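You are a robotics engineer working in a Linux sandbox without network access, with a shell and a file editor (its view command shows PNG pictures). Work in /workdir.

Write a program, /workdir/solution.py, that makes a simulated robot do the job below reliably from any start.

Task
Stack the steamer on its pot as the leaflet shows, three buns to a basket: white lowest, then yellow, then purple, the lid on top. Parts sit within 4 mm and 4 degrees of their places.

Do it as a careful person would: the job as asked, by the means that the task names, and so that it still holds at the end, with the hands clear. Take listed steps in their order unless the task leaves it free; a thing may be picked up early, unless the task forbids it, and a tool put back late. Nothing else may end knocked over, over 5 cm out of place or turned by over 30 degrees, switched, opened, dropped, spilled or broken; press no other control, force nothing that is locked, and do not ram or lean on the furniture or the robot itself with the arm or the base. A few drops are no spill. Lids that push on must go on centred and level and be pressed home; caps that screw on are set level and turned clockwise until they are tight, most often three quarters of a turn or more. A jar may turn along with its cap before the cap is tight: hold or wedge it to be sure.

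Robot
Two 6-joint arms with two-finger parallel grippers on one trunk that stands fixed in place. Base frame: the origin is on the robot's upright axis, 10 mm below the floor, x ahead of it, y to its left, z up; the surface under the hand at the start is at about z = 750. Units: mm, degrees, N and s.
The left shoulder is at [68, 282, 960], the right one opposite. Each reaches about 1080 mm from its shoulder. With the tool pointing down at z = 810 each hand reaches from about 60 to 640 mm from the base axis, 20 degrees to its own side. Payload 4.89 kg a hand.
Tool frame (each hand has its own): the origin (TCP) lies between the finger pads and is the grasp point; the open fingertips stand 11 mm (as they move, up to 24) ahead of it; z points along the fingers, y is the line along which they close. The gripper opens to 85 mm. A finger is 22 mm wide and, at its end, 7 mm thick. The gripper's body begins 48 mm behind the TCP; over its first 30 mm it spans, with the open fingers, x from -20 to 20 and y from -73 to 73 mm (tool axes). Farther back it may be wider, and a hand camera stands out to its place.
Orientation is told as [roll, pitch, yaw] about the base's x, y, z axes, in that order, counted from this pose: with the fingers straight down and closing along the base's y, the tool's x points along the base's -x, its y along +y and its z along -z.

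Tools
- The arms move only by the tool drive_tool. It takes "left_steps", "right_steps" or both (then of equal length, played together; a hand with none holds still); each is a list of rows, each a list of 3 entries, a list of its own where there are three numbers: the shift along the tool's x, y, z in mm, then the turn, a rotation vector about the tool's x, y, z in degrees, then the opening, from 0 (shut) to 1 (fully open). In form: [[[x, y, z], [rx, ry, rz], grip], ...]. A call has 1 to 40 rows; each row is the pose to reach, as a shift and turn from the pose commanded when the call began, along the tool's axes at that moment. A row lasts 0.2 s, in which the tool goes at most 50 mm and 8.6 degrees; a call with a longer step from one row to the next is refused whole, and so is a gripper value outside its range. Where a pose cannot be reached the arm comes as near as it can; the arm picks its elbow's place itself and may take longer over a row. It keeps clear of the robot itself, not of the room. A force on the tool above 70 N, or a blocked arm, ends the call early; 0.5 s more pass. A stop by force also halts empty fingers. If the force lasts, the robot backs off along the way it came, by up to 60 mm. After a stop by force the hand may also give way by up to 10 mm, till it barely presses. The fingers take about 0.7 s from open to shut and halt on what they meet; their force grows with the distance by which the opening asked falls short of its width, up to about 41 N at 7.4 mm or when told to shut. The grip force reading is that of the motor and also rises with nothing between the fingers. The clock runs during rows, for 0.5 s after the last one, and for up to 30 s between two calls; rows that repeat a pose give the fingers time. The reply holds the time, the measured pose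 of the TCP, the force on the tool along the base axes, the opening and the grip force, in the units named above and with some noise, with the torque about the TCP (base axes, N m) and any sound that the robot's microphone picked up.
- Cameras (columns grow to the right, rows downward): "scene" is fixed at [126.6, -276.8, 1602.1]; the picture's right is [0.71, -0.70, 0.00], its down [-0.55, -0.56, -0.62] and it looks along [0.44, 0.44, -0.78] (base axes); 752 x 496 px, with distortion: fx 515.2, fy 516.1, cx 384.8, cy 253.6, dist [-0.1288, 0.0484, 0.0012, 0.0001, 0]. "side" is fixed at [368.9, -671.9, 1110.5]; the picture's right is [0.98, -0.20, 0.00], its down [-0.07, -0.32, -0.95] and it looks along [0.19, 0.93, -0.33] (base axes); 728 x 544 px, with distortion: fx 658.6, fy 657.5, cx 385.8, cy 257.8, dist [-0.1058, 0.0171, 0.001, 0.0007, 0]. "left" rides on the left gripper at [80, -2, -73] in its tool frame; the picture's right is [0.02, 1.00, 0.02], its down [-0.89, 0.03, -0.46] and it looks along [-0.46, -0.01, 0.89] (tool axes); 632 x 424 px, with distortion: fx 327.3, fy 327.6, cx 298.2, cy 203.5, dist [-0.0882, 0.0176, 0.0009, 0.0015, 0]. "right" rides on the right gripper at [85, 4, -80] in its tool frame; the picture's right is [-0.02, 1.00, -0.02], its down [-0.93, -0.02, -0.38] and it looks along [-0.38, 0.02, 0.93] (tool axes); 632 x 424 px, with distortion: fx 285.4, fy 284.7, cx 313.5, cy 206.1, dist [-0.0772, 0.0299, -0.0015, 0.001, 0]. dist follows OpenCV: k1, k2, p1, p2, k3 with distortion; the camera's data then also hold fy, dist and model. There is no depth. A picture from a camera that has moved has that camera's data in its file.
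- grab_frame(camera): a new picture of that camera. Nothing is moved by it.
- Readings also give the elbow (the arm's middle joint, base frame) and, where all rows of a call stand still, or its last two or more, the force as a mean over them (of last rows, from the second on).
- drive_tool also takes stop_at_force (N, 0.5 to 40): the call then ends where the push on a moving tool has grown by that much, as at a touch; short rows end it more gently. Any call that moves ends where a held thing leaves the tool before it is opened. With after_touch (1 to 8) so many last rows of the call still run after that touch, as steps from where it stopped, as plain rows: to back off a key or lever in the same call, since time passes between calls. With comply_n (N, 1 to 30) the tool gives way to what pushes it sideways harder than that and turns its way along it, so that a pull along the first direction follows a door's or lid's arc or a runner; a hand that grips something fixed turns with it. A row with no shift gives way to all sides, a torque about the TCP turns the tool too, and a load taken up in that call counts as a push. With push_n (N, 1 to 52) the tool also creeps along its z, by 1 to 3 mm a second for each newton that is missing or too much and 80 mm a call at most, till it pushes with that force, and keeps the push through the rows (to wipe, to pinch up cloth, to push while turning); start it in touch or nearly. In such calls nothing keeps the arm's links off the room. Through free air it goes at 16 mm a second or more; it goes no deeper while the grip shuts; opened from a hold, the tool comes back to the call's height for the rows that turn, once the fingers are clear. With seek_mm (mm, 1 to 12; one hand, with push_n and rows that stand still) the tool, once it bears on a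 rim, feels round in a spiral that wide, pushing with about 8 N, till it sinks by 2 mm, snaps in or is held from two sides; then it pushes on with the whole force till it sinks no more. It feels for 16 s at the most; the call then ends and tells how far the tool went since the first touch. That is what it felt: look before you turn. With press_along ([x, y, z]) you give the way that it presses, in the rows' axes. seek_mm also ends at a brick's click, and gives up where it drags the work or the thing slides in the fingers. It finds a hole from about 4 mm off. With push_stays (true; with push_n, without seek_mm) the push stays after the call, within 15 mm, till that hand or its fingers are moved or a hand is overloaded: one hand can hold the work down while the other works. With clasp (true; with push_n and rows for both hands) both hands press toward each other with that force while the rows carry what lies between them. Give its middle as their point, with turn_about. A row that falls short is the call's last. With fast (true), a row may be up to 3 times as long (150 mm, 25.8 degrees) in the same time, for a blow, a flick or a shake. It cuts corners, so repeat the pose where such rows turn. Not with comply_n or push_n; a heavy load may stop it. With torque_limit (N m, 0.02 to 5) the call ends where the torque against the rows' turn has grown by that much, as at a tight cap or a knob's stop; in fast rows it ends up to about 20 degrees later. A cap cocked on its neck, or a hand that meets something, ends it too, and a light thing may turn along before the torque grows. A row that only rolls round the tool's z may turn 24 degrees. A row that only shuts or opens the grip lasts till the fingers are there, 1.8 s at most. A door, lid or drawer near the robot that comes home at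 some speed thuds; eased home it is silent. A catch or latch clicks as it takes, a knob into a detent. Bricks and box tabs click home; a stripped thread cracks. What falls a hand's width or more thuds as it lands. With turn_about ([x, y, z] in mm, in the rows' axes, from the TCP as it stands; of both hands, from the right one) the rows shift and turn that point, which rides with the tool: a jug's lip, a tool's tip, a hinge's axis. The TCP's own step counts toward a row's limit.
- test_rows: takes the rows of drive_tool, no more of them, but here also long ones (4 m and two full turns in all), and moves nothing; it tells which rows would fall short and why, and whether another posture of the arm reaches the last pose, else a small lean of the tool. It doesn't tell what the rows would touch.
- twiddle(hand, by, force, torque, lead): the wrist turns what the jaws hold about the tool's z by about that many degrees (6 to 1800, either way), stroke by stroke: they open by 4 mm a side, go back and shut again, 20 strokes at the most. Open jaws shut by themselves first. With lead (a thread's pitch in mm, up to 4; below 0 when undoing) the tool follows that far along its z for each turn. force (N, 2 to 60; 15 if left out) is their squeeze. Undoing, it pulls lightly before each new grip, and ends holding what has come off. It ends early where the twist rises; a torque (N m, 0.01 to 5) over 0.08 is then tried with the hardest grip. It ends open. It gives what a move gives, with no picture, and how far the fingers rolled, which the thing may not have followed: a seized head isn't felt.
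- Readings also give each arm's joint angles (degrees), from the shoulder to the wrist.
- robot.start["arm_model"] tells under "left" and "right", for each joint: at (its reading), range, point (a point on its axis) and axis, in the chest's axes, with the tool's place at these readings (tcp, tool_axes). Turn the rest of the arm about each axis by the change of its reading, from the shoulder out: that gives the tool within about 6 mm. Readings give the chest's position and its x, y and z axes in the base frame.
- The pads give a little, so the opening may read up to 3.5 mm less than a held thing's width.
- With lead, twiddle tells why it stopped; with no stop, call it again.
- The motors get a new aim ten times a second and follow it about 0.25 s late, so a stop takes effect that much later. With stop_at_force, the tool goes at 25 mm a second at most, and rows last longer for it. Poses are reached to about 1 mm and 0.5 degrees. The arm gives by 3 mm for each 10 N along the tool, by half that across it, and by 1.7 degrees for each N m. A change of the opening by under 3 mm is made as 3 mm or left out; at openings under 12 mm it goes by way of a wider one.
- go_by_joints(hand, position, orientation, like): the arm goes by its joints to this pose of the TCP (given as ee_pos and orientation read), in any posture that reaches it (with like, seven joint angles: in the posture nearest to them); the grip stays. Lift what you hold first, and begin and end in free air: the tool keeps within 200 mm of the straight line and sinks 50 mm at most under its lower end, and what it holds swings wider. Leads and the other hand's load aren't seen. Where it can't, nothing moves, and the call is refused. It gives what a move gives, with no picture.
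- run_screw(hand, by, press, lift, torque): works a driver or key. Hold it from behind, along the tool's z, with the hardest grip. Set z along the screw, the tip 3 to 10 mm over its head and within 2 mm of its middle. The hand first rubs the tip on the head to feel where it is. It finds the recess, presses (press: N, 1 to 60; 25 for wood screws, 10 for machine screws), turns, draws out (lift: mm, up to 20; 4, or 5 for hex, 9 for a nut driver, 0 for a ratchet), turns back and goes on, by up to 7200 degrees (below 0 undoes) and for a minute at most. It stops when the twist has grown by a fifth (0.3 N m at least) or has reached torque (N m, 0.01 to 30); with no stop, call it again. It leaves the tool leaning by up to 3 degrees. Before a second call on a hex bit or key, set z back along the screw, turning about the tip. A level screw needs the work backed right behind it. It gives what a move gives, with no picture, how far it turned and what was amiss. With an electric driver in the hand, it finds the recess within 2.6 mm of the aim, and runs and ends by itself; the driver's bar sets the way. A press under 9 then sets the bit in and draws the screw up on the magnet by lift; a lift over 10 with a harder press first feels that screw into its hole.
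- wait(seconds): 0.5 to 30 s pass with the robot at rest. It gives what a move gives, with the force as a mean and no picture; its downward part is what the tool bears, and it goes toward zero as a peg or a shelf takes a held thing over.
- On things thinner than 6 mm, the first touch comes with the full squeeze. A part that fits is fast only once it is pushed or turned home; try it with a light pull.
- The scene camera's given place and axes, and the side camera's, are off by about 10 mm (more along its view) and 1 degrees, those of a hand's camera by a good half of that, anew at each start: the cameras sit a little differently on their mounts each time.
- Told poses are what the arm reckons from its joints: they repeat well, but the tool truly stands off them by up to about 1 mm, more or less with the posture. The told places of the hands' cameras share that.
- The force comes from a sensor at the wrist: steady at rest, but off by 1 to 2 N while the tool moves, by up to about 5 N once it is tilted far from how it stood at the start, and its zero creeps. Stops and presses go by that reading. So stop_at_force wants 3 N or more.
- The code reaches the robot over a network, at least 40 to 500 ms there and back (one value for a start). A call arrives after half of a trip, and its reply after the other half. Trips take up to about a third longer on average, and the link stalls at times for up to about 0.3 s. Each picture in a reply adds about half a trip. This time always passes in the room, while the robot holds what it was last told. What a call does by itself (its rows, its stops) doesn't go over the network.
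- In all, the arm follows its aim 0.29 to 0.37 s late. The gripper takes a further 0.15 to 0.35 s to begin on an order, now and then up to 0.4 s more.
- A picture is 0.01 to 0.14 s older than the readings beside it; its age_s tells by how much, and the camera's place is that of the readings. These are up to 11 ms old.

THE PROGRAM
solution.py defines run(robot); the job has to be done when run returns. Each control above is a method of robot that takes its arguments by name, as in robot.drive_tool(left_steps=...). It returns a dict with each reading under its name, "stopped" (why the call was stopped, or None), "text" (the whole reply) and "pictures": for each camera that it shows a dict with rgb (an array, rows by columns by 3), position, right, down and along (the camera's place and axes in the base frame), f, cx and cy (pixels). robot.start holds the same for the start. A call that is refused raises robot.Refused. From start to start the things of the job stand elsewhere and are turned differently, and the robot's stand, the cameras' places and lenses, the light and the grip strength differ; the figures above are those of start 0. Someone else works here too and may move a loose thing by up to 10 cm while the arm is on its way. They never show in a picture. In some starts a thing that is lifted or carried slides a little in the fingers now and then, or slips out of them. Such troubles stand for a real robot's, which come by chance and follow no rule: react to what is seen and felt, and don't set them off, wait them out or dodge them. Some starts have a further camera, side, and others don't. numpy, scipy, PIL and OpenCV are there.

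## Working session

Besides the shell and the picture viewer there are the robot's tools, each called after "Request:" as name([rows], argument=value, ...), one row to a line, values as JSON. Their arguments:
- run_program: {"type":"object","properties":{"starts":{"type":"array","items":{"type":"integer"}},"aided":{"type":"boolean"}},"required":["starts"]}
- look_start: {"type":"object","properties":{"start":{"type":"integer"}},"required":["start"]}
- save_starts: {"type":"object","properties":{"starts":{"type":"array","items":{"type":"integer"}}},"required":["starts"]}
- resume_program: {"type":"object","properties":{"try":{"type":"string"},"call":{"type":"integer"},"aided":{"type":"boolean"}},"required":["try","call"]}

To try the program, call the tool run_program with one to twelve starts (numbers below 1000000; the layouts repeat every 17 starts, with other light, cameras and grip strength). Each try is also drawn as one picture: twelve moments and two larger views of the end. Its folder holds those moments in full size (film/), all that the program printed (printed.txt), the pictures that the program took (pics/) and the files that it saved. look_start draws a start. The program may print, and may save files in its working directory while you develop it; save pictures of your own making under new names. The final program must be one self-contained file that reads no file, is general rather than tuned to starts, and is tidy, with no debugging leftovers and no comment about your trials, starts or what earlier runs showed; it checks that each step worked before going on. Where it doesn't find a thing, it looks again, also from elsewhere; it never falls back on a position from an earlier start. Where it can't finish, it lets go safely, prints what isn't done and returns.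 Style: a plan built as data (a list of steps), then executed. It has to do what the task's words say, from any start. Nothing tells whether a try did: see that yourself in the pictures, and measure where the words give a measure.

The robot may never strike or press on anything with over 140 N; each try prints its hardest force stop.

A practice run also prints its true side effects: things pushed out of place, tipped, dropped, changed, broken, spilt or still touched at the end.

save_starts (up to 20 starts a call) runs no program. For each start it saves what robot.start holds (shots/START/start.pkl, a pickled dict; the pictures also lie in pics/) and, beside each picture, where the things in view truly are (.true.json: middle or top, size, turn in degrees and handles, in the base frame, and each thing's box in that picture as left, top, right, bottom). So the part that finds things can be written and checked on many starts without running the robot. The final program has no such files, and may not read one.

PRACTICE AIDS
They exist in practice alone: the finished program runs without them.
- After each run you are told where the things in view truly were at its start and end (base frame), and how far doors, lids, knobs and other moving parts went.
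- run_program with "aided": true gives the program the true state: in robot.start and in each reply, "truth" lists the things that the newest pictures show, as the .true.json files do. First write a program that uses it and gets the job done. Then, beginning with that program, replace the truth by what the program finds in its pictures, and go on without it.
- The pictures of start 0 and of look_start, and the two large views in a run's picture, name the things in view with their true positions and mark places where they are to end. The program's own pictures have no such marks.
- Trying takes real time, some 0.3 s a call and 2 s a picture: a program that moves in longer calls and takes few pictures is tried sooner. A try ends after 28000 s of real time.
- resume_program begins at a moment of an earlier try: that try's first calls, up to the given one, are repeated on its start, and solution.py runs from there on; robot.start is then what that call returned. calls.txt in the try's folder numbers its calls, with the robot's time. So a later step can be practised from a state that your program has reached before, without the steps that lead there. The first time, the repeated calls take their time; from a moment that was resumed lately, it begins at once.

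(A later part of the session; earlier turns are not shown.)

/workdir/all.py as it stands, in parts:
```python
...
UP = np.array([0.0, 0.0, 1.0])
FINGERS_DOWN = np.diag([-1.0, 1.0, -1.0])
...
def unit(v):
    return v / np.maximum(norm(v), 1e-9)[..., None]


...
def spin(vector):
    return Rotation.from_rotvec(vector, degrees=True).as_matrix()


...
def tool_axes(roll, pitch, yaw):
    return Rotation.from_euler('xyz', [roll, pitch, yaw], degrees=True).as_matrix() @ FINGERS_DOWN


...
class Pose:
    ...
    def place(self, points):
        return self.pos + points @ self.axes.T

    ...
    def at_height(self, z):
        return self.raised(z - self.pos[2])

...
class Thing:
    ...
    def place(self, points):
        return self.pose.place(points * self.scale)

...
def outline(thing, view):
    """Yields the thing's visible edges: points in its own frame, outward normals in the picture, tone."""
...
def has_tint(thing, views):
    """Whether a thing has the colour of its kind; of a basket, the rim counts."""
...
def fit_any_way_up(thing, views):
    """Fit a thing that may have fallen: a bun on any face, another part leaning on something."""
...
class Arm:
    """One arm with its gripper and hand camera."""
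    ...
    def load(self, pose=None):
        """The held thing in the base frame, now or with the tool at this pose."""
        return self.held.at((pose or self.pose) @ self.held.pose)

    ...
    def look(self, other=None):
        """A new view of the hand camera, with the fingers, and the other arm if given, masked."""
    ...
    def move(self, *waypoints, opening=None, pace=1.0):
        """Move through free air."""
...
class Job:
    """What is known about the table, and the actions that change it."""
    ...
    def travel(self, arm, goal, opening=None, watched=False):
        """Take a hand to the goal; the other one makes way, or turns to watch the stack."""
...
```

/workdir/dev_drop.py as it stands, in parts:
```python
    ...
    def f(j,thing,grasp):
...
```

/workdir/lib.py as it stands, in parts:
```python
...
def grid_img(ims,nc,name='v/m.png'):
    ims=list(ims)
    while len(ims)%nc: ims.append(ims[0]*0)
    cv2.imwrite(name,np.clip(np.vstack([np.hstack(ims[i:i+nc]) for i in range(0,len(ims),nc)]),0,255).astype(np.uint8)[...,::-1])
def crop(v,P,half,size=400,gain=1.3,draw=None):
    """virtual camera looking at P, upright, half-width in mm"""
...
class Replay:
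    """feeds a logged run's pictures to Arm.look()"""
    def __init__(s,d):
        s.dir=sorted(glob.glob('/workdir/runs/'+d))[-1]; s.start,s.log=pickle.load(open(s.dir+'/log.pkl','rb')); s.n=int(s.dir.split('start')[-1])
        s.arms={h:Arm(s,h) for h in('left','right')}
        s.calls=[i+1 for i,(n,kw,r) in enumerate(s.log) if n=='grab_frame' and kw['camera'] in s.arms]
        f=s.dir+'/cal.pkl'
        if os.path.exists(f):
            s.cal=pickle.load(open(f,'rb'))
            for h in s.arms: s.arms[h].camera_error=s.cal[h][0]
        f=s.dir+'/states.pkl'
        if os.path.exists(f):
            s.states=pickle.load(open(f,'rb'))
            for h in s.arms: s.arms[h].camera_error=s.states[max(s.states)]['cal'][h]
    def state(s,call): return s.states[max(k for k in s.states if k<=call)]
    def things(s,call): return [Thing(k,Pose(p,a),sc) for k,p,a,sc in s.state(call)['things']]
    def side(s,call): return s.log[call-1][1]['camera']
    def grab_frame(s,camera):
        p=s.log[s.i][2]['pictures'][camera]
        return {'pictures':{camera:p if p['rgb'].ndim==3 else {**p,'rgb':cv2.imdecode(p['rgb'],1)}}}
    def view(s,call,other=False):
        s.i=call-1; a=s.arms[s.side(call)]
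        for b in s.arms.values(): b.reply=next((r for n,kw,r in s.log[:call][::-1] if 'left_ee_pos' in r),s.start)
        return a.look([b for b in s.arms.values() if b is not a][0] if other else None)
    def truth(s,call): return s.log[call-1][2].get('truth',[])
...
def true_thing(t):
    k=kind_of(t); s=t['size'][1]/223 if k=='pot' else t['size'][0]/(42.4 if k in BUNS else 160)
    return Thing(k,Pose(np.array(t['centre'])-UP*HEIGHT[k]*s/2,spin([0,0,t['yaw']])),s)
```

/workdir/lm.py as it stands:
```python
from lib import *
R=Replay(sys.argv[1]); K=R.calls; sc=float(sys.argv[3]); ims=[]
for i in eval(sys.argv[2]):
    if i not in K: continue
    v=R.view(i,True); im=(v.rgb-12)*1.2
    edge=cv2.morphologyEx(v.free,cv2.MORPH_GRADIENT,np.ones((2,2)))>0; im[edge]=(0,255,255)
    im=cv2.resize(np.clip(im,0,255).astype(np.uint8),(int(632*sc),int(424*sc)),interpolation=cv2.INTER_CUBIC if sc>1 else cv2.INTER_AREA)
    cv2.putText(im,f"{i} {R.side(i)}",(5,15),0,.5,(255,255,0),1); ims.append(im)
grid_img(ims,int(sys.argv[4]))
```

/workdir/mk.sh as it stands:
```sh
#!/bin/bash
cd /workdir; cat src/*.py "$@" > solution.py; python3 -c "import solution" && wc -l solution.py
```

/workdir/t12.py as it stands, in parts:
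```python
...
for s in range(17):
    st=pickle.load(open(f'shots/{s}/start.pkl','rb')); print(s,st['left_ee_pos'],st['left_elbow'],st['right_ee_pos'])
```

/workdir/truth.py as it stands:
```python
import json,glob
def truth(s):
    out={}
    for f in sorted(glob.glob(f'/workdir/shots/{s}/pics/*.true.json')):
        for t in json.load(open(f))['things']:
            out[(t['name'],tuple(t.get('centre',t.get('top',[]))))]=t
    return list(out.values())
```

View /workdir/v/m.png

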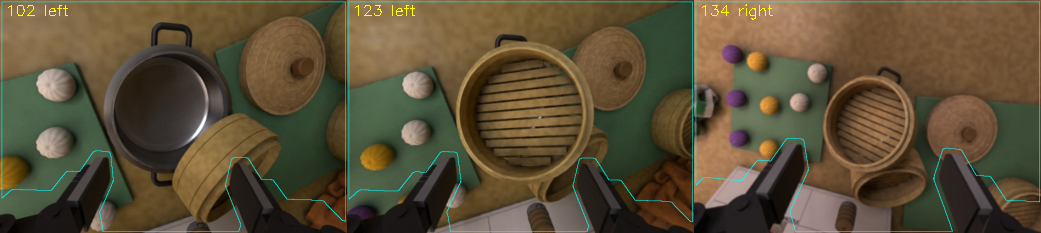

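```bash
cd /workdir && cat > t24.py <<'E'
from lib import *
ims=[]
for n in range(17):
    s=pickle.load(open(f'shots/{n}/start.pkl','rb')); im=np.clip(s['pictures']['scene']['rgb'][:330,:500]*1.5,0,255).astype(np.uint8); im=cv2.resize(im,(250,165),interpolation=cv2.INTER_AREA); cv2.putText(im,str(n),(200,20),0,.7,(255,255,0),2); ims.append(im)
    print(n,np.round(s['left_elbow']),np.round(s['right_elbow']),end=' | ' if n%2==0 else '\n')
grid_img(ims,5); print()
for d in sorted(glob.glob('runs/*/log.pkl')):
    st,L=pickle.load(open(d,'rb')); E=np.array([r['left_elbow'] for n,k,r in L if 'left_elbow' in r]); hit=[(r['left_elbow'],r['text'].split('time_s')[0][-60:].strip()) for n,k,r in L if 'leant' in r.get('text','')]
    if hit or len(L)>300: print(d[5:-8],int(d[:-8].split('start')[1])%17,'minx',E[E[:,0].argmin()].round(),'maxy',E[E[:,1].argmax()].round(),hit[:1])
E
python3 t24.py
```

```text
0 [ 101.  415. 1383.] [ 149. -388. 1374.] | 1 [  41.  412. 1385.] [ 171. -383. 1369.]
2 [ 166.  410. 1372.] [ 104. -416. 1383.] | 3 [ -36.  383. 1372.] [ 172. -374. 1367.]
4 [  25.  416. 1384.] [  22. -416. 1383.] | 5 [  21.  402. 1383.] [ 171. -363. 1366.]
6 [ 121.  395. 1380.] [  55. -412. 1385.] | 7 [ 114.  421. 1382.] [ 164. -415. 1372.]
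8 [ 120.  404. 1380.] [  89. -409. 1384.] | 9 [ 175.  409. 1369.] [  90. -414. 1384.]
10 [  76.  414. 1385.] [  98. -403. 1383.] | 11 [   8.  396. 1381.] [ 137. -384. 1377.]
12 [ 145.  437. 1376.] [ 124. -391. 1379.] | 13 [ 219.  406. 1354.] [  75. -410. 1385.]
14 [ 115.  422. 1381.] [ 127. -390. 1379.] | 15 [ 139.  415. 1378.] [ 181. -417. 1368.]
16 [ 130.  401. 1379.] [ 191. -423. 1364.] | 
006_start16 16 minx [ -22.  389. 1376.] maxy [  55.  412. 1385.] [([55.0, 412.0, 1385.0], '')]
007_start16 16 minx [ -22.  389. 1376.] maxy [  53.  411. 1385.] [([52.9, 411.0, 1385.0], '')]
008_start7 7 minx [  45.  424. 1385.] maxy [  45.  424. 1385.] [([45.1, 424.0, 1385.2], '')]
009_start0 0 minx [  57.  412. 1385.] maxy [ 296.  487. 1307.] []
009_start14 14 minx [   3.  404. 1381.] maxy [ 390.  527. 1206.] []
009_start4 4 minx [  25.  416. 1384.] maxy [ 415.  479. 1187.] []
014_start104 2 minx [  62.  411. 1385.] maxy [ 440.  420. 1150.] []
014_start105 3 minx [-106.  416. 1351.] maxy [ 293.  527. 1299.] []
014_start111 9 minx [  16.  414. 1383.] maxy [ 295.  470. 1310.] []
014_start113 11 minx [ -90.  300. 1339.] maxy [ 317.  530. 1280.] []
014_start117 15 minx [  77.  413. 1385.] maxy [ 411.  438. 1200.] []
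014_start118 16 minx [  13.  414. 1382.] maxy [ 304.  436. 1308.] []
015_start103 1 minx [  -0.  404. 1381.] maxy [ 387.  475. 1226.] []
015_start107 5 minx [ -51.  294. 1351.] maxy [ 176.  457. 1367.] []
015_start108 6 minx [  16.  414. 1383.] maxy [ 284.  434. 1321.] [([84.0, 412.0, 1384.1], '')]
015_start114 12 minx [ -90.  301. 1340.] maxy [ 275.  507. 1316.] []
```

View /workdir/v/m.png

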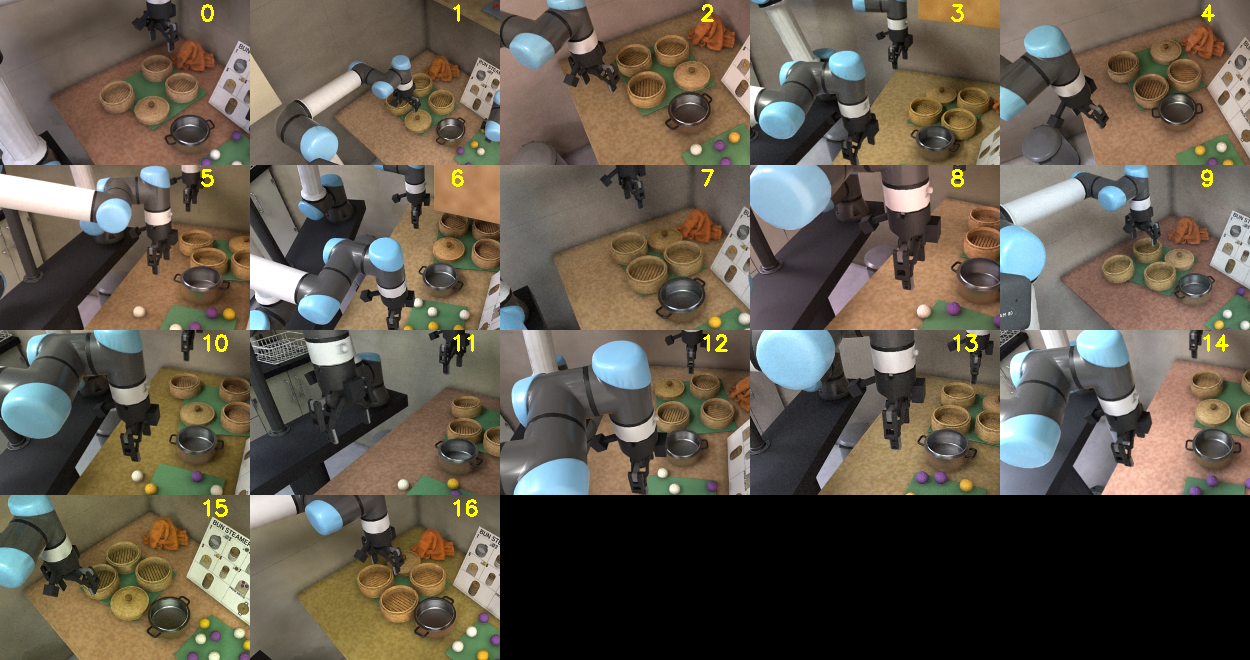

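```bash
cd /workdir && cat > t25.py <<'E'
from lib import *
for d in ('015_start108','014_start118','006_start16','007_start16'):
    st,L=pickle.load(open('runs/'+d+'/log.pkl','rb')); last=None; print('#',d,st['left_elbow']); n=0
    for i,(nm,k,r) in enumerate(L):
        if 'left_steps' in k and (r['left_elbow'][0]<135 or 'leant' in r['text']) and n<9:
            n+=1; print(i+1,np.round(r['left_elbow']),np.round(r['left_ee_pos']),[round(x) for x in r['left_joint angles']],'HIT' if 'leant' in r['text'] else '')
E
python3 t25.py; ls runs/007_start16/pics | head -20 | tr '\n' ' '
```

```text
# 015_start108 [151.9, 395.0, 1374.0]
13 [  16.  414. 1383.] [ 500.  280. 1065.] [1, -6, 0, 107, 101, 90, 1] 
31 [  82.  400. 1384.] [456.  70. 990.] [29, 4, 0, 112, 124, 95, 29] 
41 [ 127.  374. 1377.] [ 472.   92. 1020.] [30, 11, 0, 95, 97, 102, -55] 
128 [  84.  412. 1384.] [ 564.  268. 1076.] [2, 3, 0, 96, 99, 90, 1] HIT
131 [  83.  412. 1384.] [ 564.  268. 1075.] [2, 3, 0, 97, 99, 90, 1] HIT
132 [  83.  412. 1384.] [ 564.  268. 1077.] [2, 3, 0, 96, 99, 90, 1] HIT
145 [ 230.  417. 1350.] [ 643.  394. 1092.] [-2, 24, 0, 69, 73, 113, -2] HIT
174 [ 126.  411. 1380.] [ 530.  365. 1090.] [1, 9, 0, 88, 76, 112, 1] 
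# 014_start118 [106.1, 401.1, 1382.0]
3 [ 106.  401. 1382.] [ 535.  164. 1022.] [14, 7, 0, 101, 108, 90, 14] 
4 [  93.  405. 1384.] [ 535.  164. 1075.] [14, 5, 0, 95, 100, 90, 14] 
31 [  65.  409. 1385.] [428.  81. 972.] [30, 1, 0, 118, 127, 95, 29] 
42 [ 115.  385. 1380.] [ 478.  125. 1015.] [26, 9, 0, 99, 99, 103, -58] 
81 [  76.  413. 1385.] [ 558.  279. 1064.] [1, 2, 0, 100, 102, 90, 1] 
171 [  16.  414. 1383.] [ 499.  279. 1064.] [1, -6, 0, 107, 102, 90, 1] 
200 [  17.  414. 1383.] [ 499.  279. 1064.] [1, -6, 0, 107, 101, 90, 1] 
201 [  15.  414. 1383.] [ 499.  279. 1075.] [1, -6, 0, 106, 100, 90, 1] 
231 [  18.  414. 1383.] [ 500.  280. 1063.] [1, -6, 0, 107, 101, 90, 0] 
# 006_start16 [130.0, 401.1, 1379.0]
1 [ -22.  389. 1376.] [ 480.  400. 1060.] [-16, -12, 0, 113, 101, 90, -16] 
3 [  55.  412. 1385.] [ 529.  406. 1072.] [-14, -1, 0, 100, 92, 92, -14] HIT
# 007_start16 [130.0, 401.1, 1379.0]
3 [ -22.  389. 1376.] [ 480.  400. 1060.] [-16, -12, 0, 113, 101, 90, -16] 
4 [  53.  411. 1385.] [ 528.  407. 1071.] [-14, -1, 0, 100, 93, 92, -14] HIT
000_left.json 000_left.png 000_right.json 000_right.png 000_scene.json 000_scene.png 000_side.json 000_side.png 002_right.json 002_right.png 006_right.json 006_right.png 007_side.json 007_side.png 
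```

```bash
cd /workdir && cat > dev_exp.py <<'E'

def _run(rec):
    j=Job(rec); L,R=j.arms['left'],j.arms['right']
    j.travel(L,Pose(np.array([640.,250,1070]),FINGERS_DOWN))
    T=np.array([150,480,1400.])
    for P in ([560,-60,1100],[330,-60,1150]):
        P=np.array(P,float); a=unit(T-P); r=unit(np.cross(a,UP)); cam=np.array([r,np.cross(a,r),a]).T
        ax=cam@spin([0,0,180])@R.mount.axes.T if 0 else cam@R.mount.axes.T
        rpy=Rotation.from_matrix(ax@FINGERS_DOWN).as_euler('xyz',degrees=True)
        R.reply=rec.go_by_joints(hand='right',position=P.tolist(),orientation=rpy.tolist()); R.look()
E
./mk.sh dev_trace.py dev_exp.py
```

```text
1596 solution.py
```

Request:
run_program(starts=[108], aided=true)

```text
start 108: the program ran to its end; ended at 2 s after 2 calls; force stops 0; side effects: none; picture: runs/016_start108/film.png
truly, at the start (base frame, mm): steamer pot middle [654.0, 19.0, 785.0], turned -114.0 degrees; bamboo steamer basket middle [870.0, 394.0, 785.0], turned 101.0 degrees; frozen white bun middle [565.0, -102.0, 771.0], turned 19.0 degrees; frozen white bun middle [772.0, -144.0, 771.0], turned -52.0 degrees; frozen white bun middle [634.0, -143.0, 771.0], turned -144.0 degrees; bamboo steamer basket middle [690.0, 415.0, 785.0], turned 38.0 degrees; frozen yellow bun middle [645.0, -216.0, 771.0], turned -49.0 degrees; frozen yellow bun middle [751.0, -220.0, 771.0], turned 31.0 degrees; frozen yellow bun middle [544.0, -245.0, 771.0], turned 34.0 degrees; bamboo steamer basket middle [872.0, 213.0, 785.0], turned -21.0 degrees; frozen purple bun middle [529.0, -307.0, 771.0], turned 119.0 degrees; frozen purple bun middle [730.0, -299.0, 771.0], turned -133.0 degrees; frozen purple bun middle [632.0, -301.0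, 771.0], turned -31.0 degrees; bamboo steamer lid middle [676.0, 234.0, 783.0], turned 125.0 degrees; green bun board middle [652.0, -203.0, 750.0], turned -96.0 degrees; tea towel middle [669.0, -462.0, 771.0], its own corners [[656.0, -382.0, 747.0], [600.0, -448.0, 758.0], [711.0, -527.0, 769.0], [659.0, -515.0, 815.0]], 15% lying open
truly, at the end (base frame, mm): steamer pot middle [654.0, 19.0, 785.0], turned -114.0 degrees; bamboo steamer basket middle [870.0, 394.0, 785.0], turned 101.0 degrees; frozen white bun middle [565.0, -102.0, 771.0], turned 19.0 degrees; frozen white bun middle [772.0, -144.0, 771.0], turned -52.0 degrees; frozen white bun middle [634.0, -143.0, 771.0], turned -144.0 degrees; bamboo steamer basket middle [690.0, 415.0, 785.0], turned 38.0 degrees; frozen yellow bun middle [645.0, -216.0, 771.0], turned -49.0 degrees; frozen yellow bun middle [751.0, -220.0, 771.0], turned 31.0 degrees; frozen yellow bun middle [544.0, -245.0, 771.0], turned 34.0 degrees; bamboo steamer basket middle [872.0, 213.0, 785.0], turned -21.0 degrees; frozen purple bun middle [529.0, -307.0, 771.0], turned 119.0 degrees; frozen purple bun middle [730.0, -299.0, 771.0], turned -133.0 degrees; frozen purple bun middle [632.0, -301.0, 771.0], turned -31.0 degrees; bamboo steamer lid middle [676.0, 234.0, 783.0], turned 125.0 degrees; green bun board middle [652.0, -203.0, 750.0], turned -96.0 degrees; tea towel middle [669.0, -462.0, 771.0], its own corners [[656.0, -382.0, 747.0], [600.0, -448.0, 758.0], [711.0, -527.0, 769.0], [659.0, -515.0, 815.0]], 15% lying open
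```

```bash
cd /workdir && cat runs/016_start108/trace.txt | cut -c1-200; python3 lm.py 016_start108 'range(12)' 1 2
```

```text
1 2s CRASH Traceback (most recent call last):
  File "solution.py", line 1582, in run
    _run(rec)
    ~~~~^^^^^
  File "solution.py", line 1596, in _run
    R.reply=rec.go_by_joints(hand='right',position=P.tolist(),orientation=rpy.tolist()); R.look()
            ~~~~~~~~~~~~~~~~^^^^^^^^^^^^^^^^^^^^^^^^^^^^^^^^^^^^^^^^^^^^^^^^^^^^^^^^^^^
  File "solution.py", line 1539, in call
    r=getattr(s.r,name)(**kw); s.t=r.get('time_s',s.t)
           ~~~~~~~~~~~~^^
Refused: it found no way there; nothing moved
Traceback (most recent call last):
  File "/workdir/lm.py", line 2, in <module>
    R=Replay(sys.argv[1]); K=R.calls; sc=float(sys.argv[3]); ims=[]
  File "/workdir/lib.py", line 45, in __init__
    for h in s.arms: s.arms[h].camera_error=s.states[max(s.states)]['cal'][h]
                                                     ~~~^^^^^^^^^^
ValueError: max() iterable argument is empty
```

View /workdir/v/m.png

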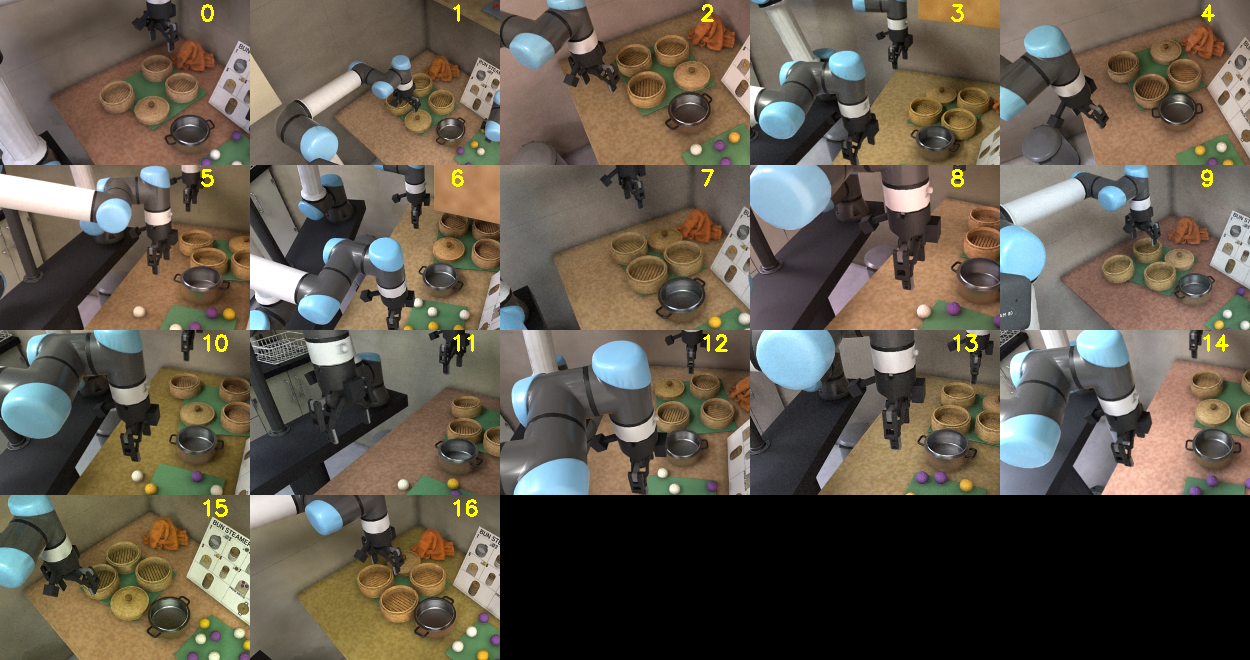

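```bash
cd /workdir && python3 - <<'E'
import pickle,numpy as np
st,L=pickle.load(open('runs/007_start16/log.pkl','rb'))
for i,(n,k,r) in enumerate(L): print(i+1,n,list(k)[:1],k if n=='go_by_joints' else '',r.get('right_ee_pos'),r.get('right_orientation'),r.get('left_elbow'))
E
sed -i 's/if os.path.exists(f):\n            s.states/XX/' lib.py; python3 - <<'E'
s=open('/workdir/lib.py').read().replace("for h in s.arms: s.arms[h].camera_error=s.states[max(s.states)]['cal'][h]","for h in s.arms: s.arms[h].camera_error=s.states[max(s.states)]['cal'][h] if s.states else None"); open('/workdir/lib.py','w').write(s)
E
```

```text
1 drive_tool ['right_steps']  [480.7, -300.0, 1100.2] [-0.9, -75.0, 80.5] [130.0, 401.1, 1379.0]
2 grab_frame ['camera']  None None None
3 drive_tool ['left_steps']  [480.6, -299.7, 1100.0] [-0.2, -75.1, 80.1] [-22.0, 389.1, 1376.1]
4 drive_tool ['left_steps']  [480.6, -300.1, 1100.0] [-0.2, -75.1, 80.0] [52.9, 411.0, 1385.0]
5 grab_frame ['camera']  None None None
6 grab_frame ['camera']  None None None
```

View /workdir/runs/007_start16/pics/006_right.png

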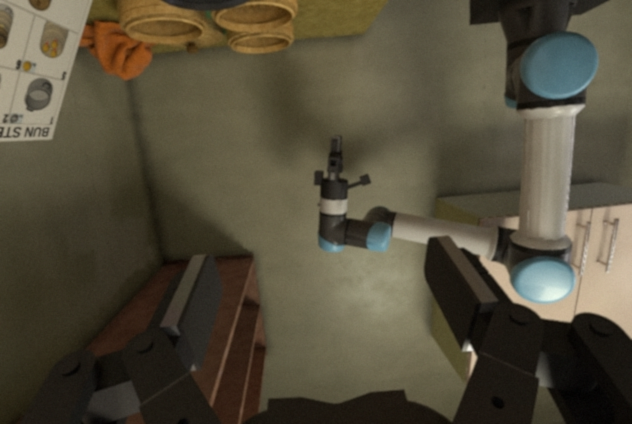

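```bash
cd /workdir && cat > dev_room.py <<'E'

_before=globals().get('dev_before')
def dev_before(rec):
    R=Arm(rec,'right'); home=R.pose
    for P,yaw in (([600,-300,1100],90),([400,-300,1100],80)):
        R.move(Pose(np.array(P,float),tool_axes(0,-88,yaw))); R.look()
    R.move(home.at_height(1100),home)
    if _before: _before(rec)
E
echo "def _run(rec): pass" > dev_exp.py; ./mk.sh dev_trace.py dev_room.py dev_exp.py
```

```text
1595 solution.py
```

Request:
run_program(starts=[108], aided=true)

```text
start 108: the program ran to its end; ended at 12 s after 5 calls; force stops 0; side effects: none; picture: runs/017_start108/film.png
truly, at the start (base frame, mm): steamer pot middle [654.0, 19.0, 785.0], turned -114.0 degrees; bamboo steamer basket middle [870.0, 394.0, 785.0], turned 101.0 degrees; frozen white bun middle [565.0, -102.0, 771.0], turned 19.0 degrees; frozen white bun middle [772.0, -144.0, 771.0], turned -52.0 degrees; frozen white bun middle [634.0, -143.0, 771.0], turned -144.0 degrees; bamboo steamer basket middle [690.0, 415.0, 785.0], turned 38.0 degrees; frozen yellow bun middle [645.0, -216.0, 771.0], turned -49.0 degrees; frozen yellow bun middle [751.0, -220.0, 771.0], turned 31.0 degrees; frozen yellow bun middle [544.0, -245.0, 771.0], turned 34.0 degrees; bamboo steamer basket middle [872.0, 213.0, 785.0], turned -21.0 degrees; frozen purple bun middle [529.0, -307.0, 771.0], turned 119.0 degrees; frozen purple bun middle [730.0, -299.0, 771.0], turned -133.0 degrees; frozen purple bun middle [632.0, -301.0, 771.0], turned -31.0 degrees; bamboo steamer lid middle [676.0, 234.0, 783.0], turned 125.0 degrees; green bun board middle [652.0, -203.0, 750.0], turned -96.0 degrees; tea towel middle [669.0, -462.0, 771.0], its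 own corners [[656.0, -382.0, 747.0], [600.0, -448.0, 758.0], [711.0, -527.0, 769.0], [659.0, -515.0, 815.0]], 15% lying open
truly, at the end (base frame, mm): steamer pot middle [654.0, 19.0, 785.0], turned -114.0 degrees; bamboo steamer basket middle [870.0, 394.0, 785.0], turned 101.0 degrees; frozen white bun middle [565.0, -102.0, 771.0], turned 19.0 degrees; frozen white bun middle [772.0, -144.0, 771.0], turned -52.0 degrees; frozen white bun middle [634.0, -143.0, 771.0], turned -144.0 degrees; bamboo steamer basket middle [690.0, 415.0, 785.0], turned 38.0 degrees; frozen yellow bun middle [645.0, -216.0, 771.0], turned -49.0 degrees; frozen yellow bun middle [751.0, -220.0, 771.0], turned 31.0 degrees; frozen yellow bun middle [544.0, -245.0, 771.0], turned 34.0 degrees; bamboo steamer basket middle [872.0, 213.0, 785.0], turned -21.0 degrees; frozen purple bun middle [529.0, -307.0, 771.0], turned 119.0 degrees; frozen purple bun middle [730.0, -299.0, 771.0], turned -133.0 degrees; frozen purple bun middle [632.0, -301.0, 771.0], turned -31.0 degrees; bamboo steamer lid middle [676.0, 234.0, 783.0], turned 125.0 degrees; green bun board middle [652.0, -203.0, 750.0], turned -96.0 degrees; tea towel middle [669.0, -462.0, 771.0], its own corners [[656.0, -382.0, 747.0], [600.0, -448.0, 758.0], [711.0, -527.0, 769.0], [659.0, -515.0, 815.0]], 15% lying open
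```

```bash
cd /workdir && cat runs/017_start108/trace.txt | cut -c1-200; cat > room.py <<'E'
from lib import *
ims=[]; sc=float(sys.argv[2])
for d in sorted(glob.glob('runs/'+sys.argv[1]+'*')):
    R=Replay(d[5:])
    for c in R.calls[:2][eval(sys.argv[3])]:
        im=np.clip((R.view(c).rgb[::-1,::-1]-12)*1.4,0,255).astype(np.uint8); im=cv2.resize(im,None,fx=sc,fy=sc,interpolation=cv2.INTER_AREA); cv2.putText(im,str(R.n%17),(5,25),0,.8,(255,255,0),2); ims.append(im)
grid_img(ims,int(sys.argv[4]),'v/room.png')
E
python3 room.py 017 1 'slice(0,2)' 2
```

```text
(no output)
```

View /workdir/v/room.png

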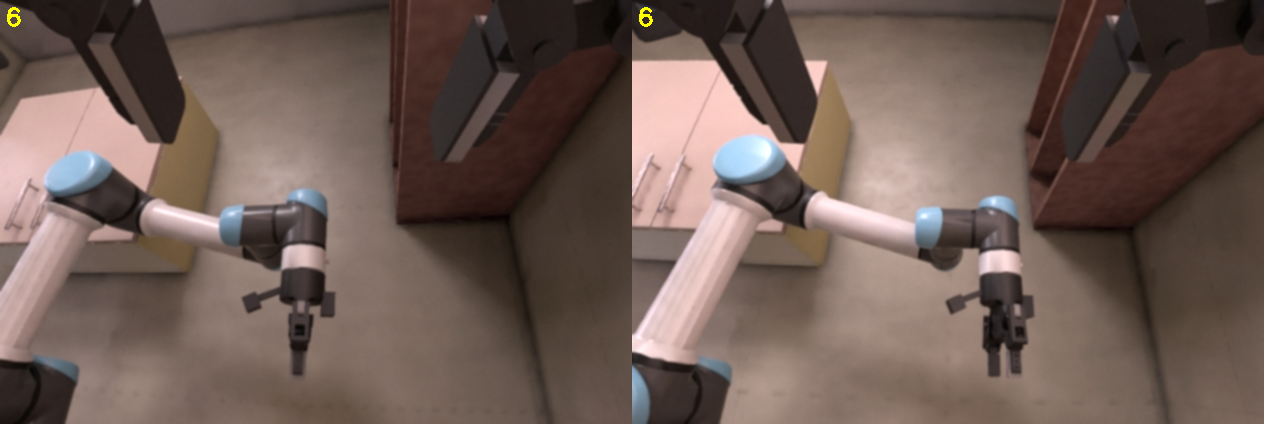

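```bash
cd /workdir && cat > tri.py <<'E'
from lib import *
def ray(v,uv):
    p=cv2.undistortPoints(np.array([[[631-uv[0],423-uv[1]]]],float),np.array([[v.focal[0],0,v.centre[0]],[0,v.focal[1],v.centre[1]],[0,0,1]]),v.dist)[0,0]; return unit(v.axes@np.r_[p,1])
def tri(d,pairs):
    R=Replay(d); V=[R.view(c) for c in R.calls[:2]]
    for name,(a,b) in pairs.items():
        A=0;B=0
        for v,uv in zip(V,(a,b)): r=ray(v,uv); M=np.eye(3)-np.outer(r,r); A=A+M; B=B+M@v.pos
        print(name,np.linalg.solve(A,B).round())
if __name__=='__main__':
    tri('017_start108',{'cab front low':((133,240),(783-632,232)),'cab back low':((187,271),(818-632,266)),'cab front top':((181,77),(826-632,61)),'shelf front':((397,220),(1036-632,226)),'shelf back':((510,215),(1134-632,228))})
E
python3 tri.py
```

```text
cab front low [ 137.  469. 1321.]
cab back low [ 177.  798. 1331.]
cab front top [ 120.  481. 1925.]
shelf front [ 870.  565. 1472.]
shelf back [1207.  504. 1483.]
```

```bash
cd /workdir && cat > t26.py <<'E'
from lib import *
R=Replay('015_start107'); K=[c for c in R.calls if 733<=c<=745]; t=[t for t in R.truth(K[1]) if 'purple' in t['name'] and t['centre'][2]>900][0]; print(K,t['centre'],t['tilt'])
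V=[R.view(c,True) for c in K]; b=true_thing(t); f=fit_any_way_up(b,V[-4:]); print(f.tilt,f.support,f.place(UP*16),[has_tint(f,[v]) for v in V],has_tint(f,V[-4:]))
ims=[crop(v,b.middle,60,200,1.3,[(f.place(next(outline(f,v))[0]),(0,255,255))]) for v in V]
R=Replay('015_start114'); K=[c for c in R.calls if 98<=c<=114]; print(K,[[(t['centre'],t['tilt']) for t in R.truth(c) if 'basket' in t['name'] and t['centre'][2]>800] for c in K])
ims+=[crop(R.view(c),np.array([607,204,850.]),150,200) for c in K[-6:]]
grid_img(ims,6)
E
python3 t26.py; awk '$1>=98 && $1<=215' runs/015_start114/trace.txt | grep -E 'choose|approach|hold|PRINT|grip 0|feel' | cut -c1-140
```

```text
[734, 736, 739, 741, 743, 745] [663.0, 185.0, 956.0] 139
138.65692039762956 0.5081967213114754 [661.83 185.13 955.87] [True, True, False, False, False, True] False
[99, 101, 103, 110, 111, 114] [[], [], [], [([607.0, 204.0, 894.0], 1)], [([607.0, 204.0, 894.0], 1)], [([606.0, 209.0, 847.0], 27)]]
101 167s choose [750. 414. 778.] left 15 [ 0. -0.  5.] [ -0.  -0. -67.]
103 170s approach [749.4 414.6 778.1] | err [0.5 0.7 0.9] tilt 0.2/0 yaw -0.0
105 174s feel False [-0.2 -0.1  0.3] [ 0.  -0.2 -0.3]
106 176s grip 0.00 10.90 28.90 [ 0.3 -0.2  0.1]
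110 188s hold [ 0.6  0.3 -1.6] [-0.9  0.2 -0. ] 0.98 | err [1.1 0.7 1. ] tilt 1.2/1 yaw -0.8
113 192s feel False [-0.3  0.  -0.4] [-1.   0.   0.2]
114 192s PRINT basket on tier 1: the part was not seen in the fingers
118 204s feel False [-0.4 -0.1  1.5] [-0.1  0.7  2.6]
119 207s feel True [-0.7 -0.2 24.7] [ 1.   0.1 -0.4]
152 258s choose [748. 414. 778.] left 15 [0. 0. 7.] [ -0.  -0. -67.]
154 261s approach [748.2 414.6 778.2] | err [0.3 0.6 1. ] tilt 0.2/0 yaw -0.2
156 265s feel False [-0.2  0.3  0.6] [ 0.  -0.1  0.2]
157 267s grip 0.00 10.90 28.80 [ 0.  -0.2  0. ]
161 279s hold [ 0.6  0.9 -1.1] [-0.9  0.3 -0. ] 0.98 | err [0.9 0.1 0.9] tilt 1.2/1 yaw -0.4
164 283s feel True [0.3 0.1 0.6] [ 0.4  0.9 -0.8]
164 283s PRINT basket on tier 1: the part met something on the way down
168 294s feel False [-0.2 -0.1  1.2] [-0.7 -0.2  2.7]
169 297s feel True [-0.2  0.2 24.7] [ 0.7  0.7 -1. ]
202 348s choose [748. 414. 778.] left 15 [ 0. -0.  9.] [ -0.  -0. -67.]
204 351s approach [747.3 413.6 778.5] | err [0.3 0.6 1.3] tilt 0.2/0 yaw 0.1
206 355s feel False [ 0.5 -0.6  0. ] [ 0.   0.1 -0.3]
207 357s grip 0.00 10.90 28.90 [-0.2 -0.5  0. ]
211 369s hold [ 0.  -0.2 -0.7] [-0.8  0.1  0. ] 0.96 | err [1.  0.3 0.9] tilt 0.8/1 yaw 0.2
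214 373s feel False [-0.5  0.2  0.3] [0.1 0.2 0.2]
215 373s hold [-0.4  0.2 -0.4] [-0.3  0.2 -0. ] 0.97 | err [0.8 0.6 0.1] tilt 0.3/0 yaw 0.2
```

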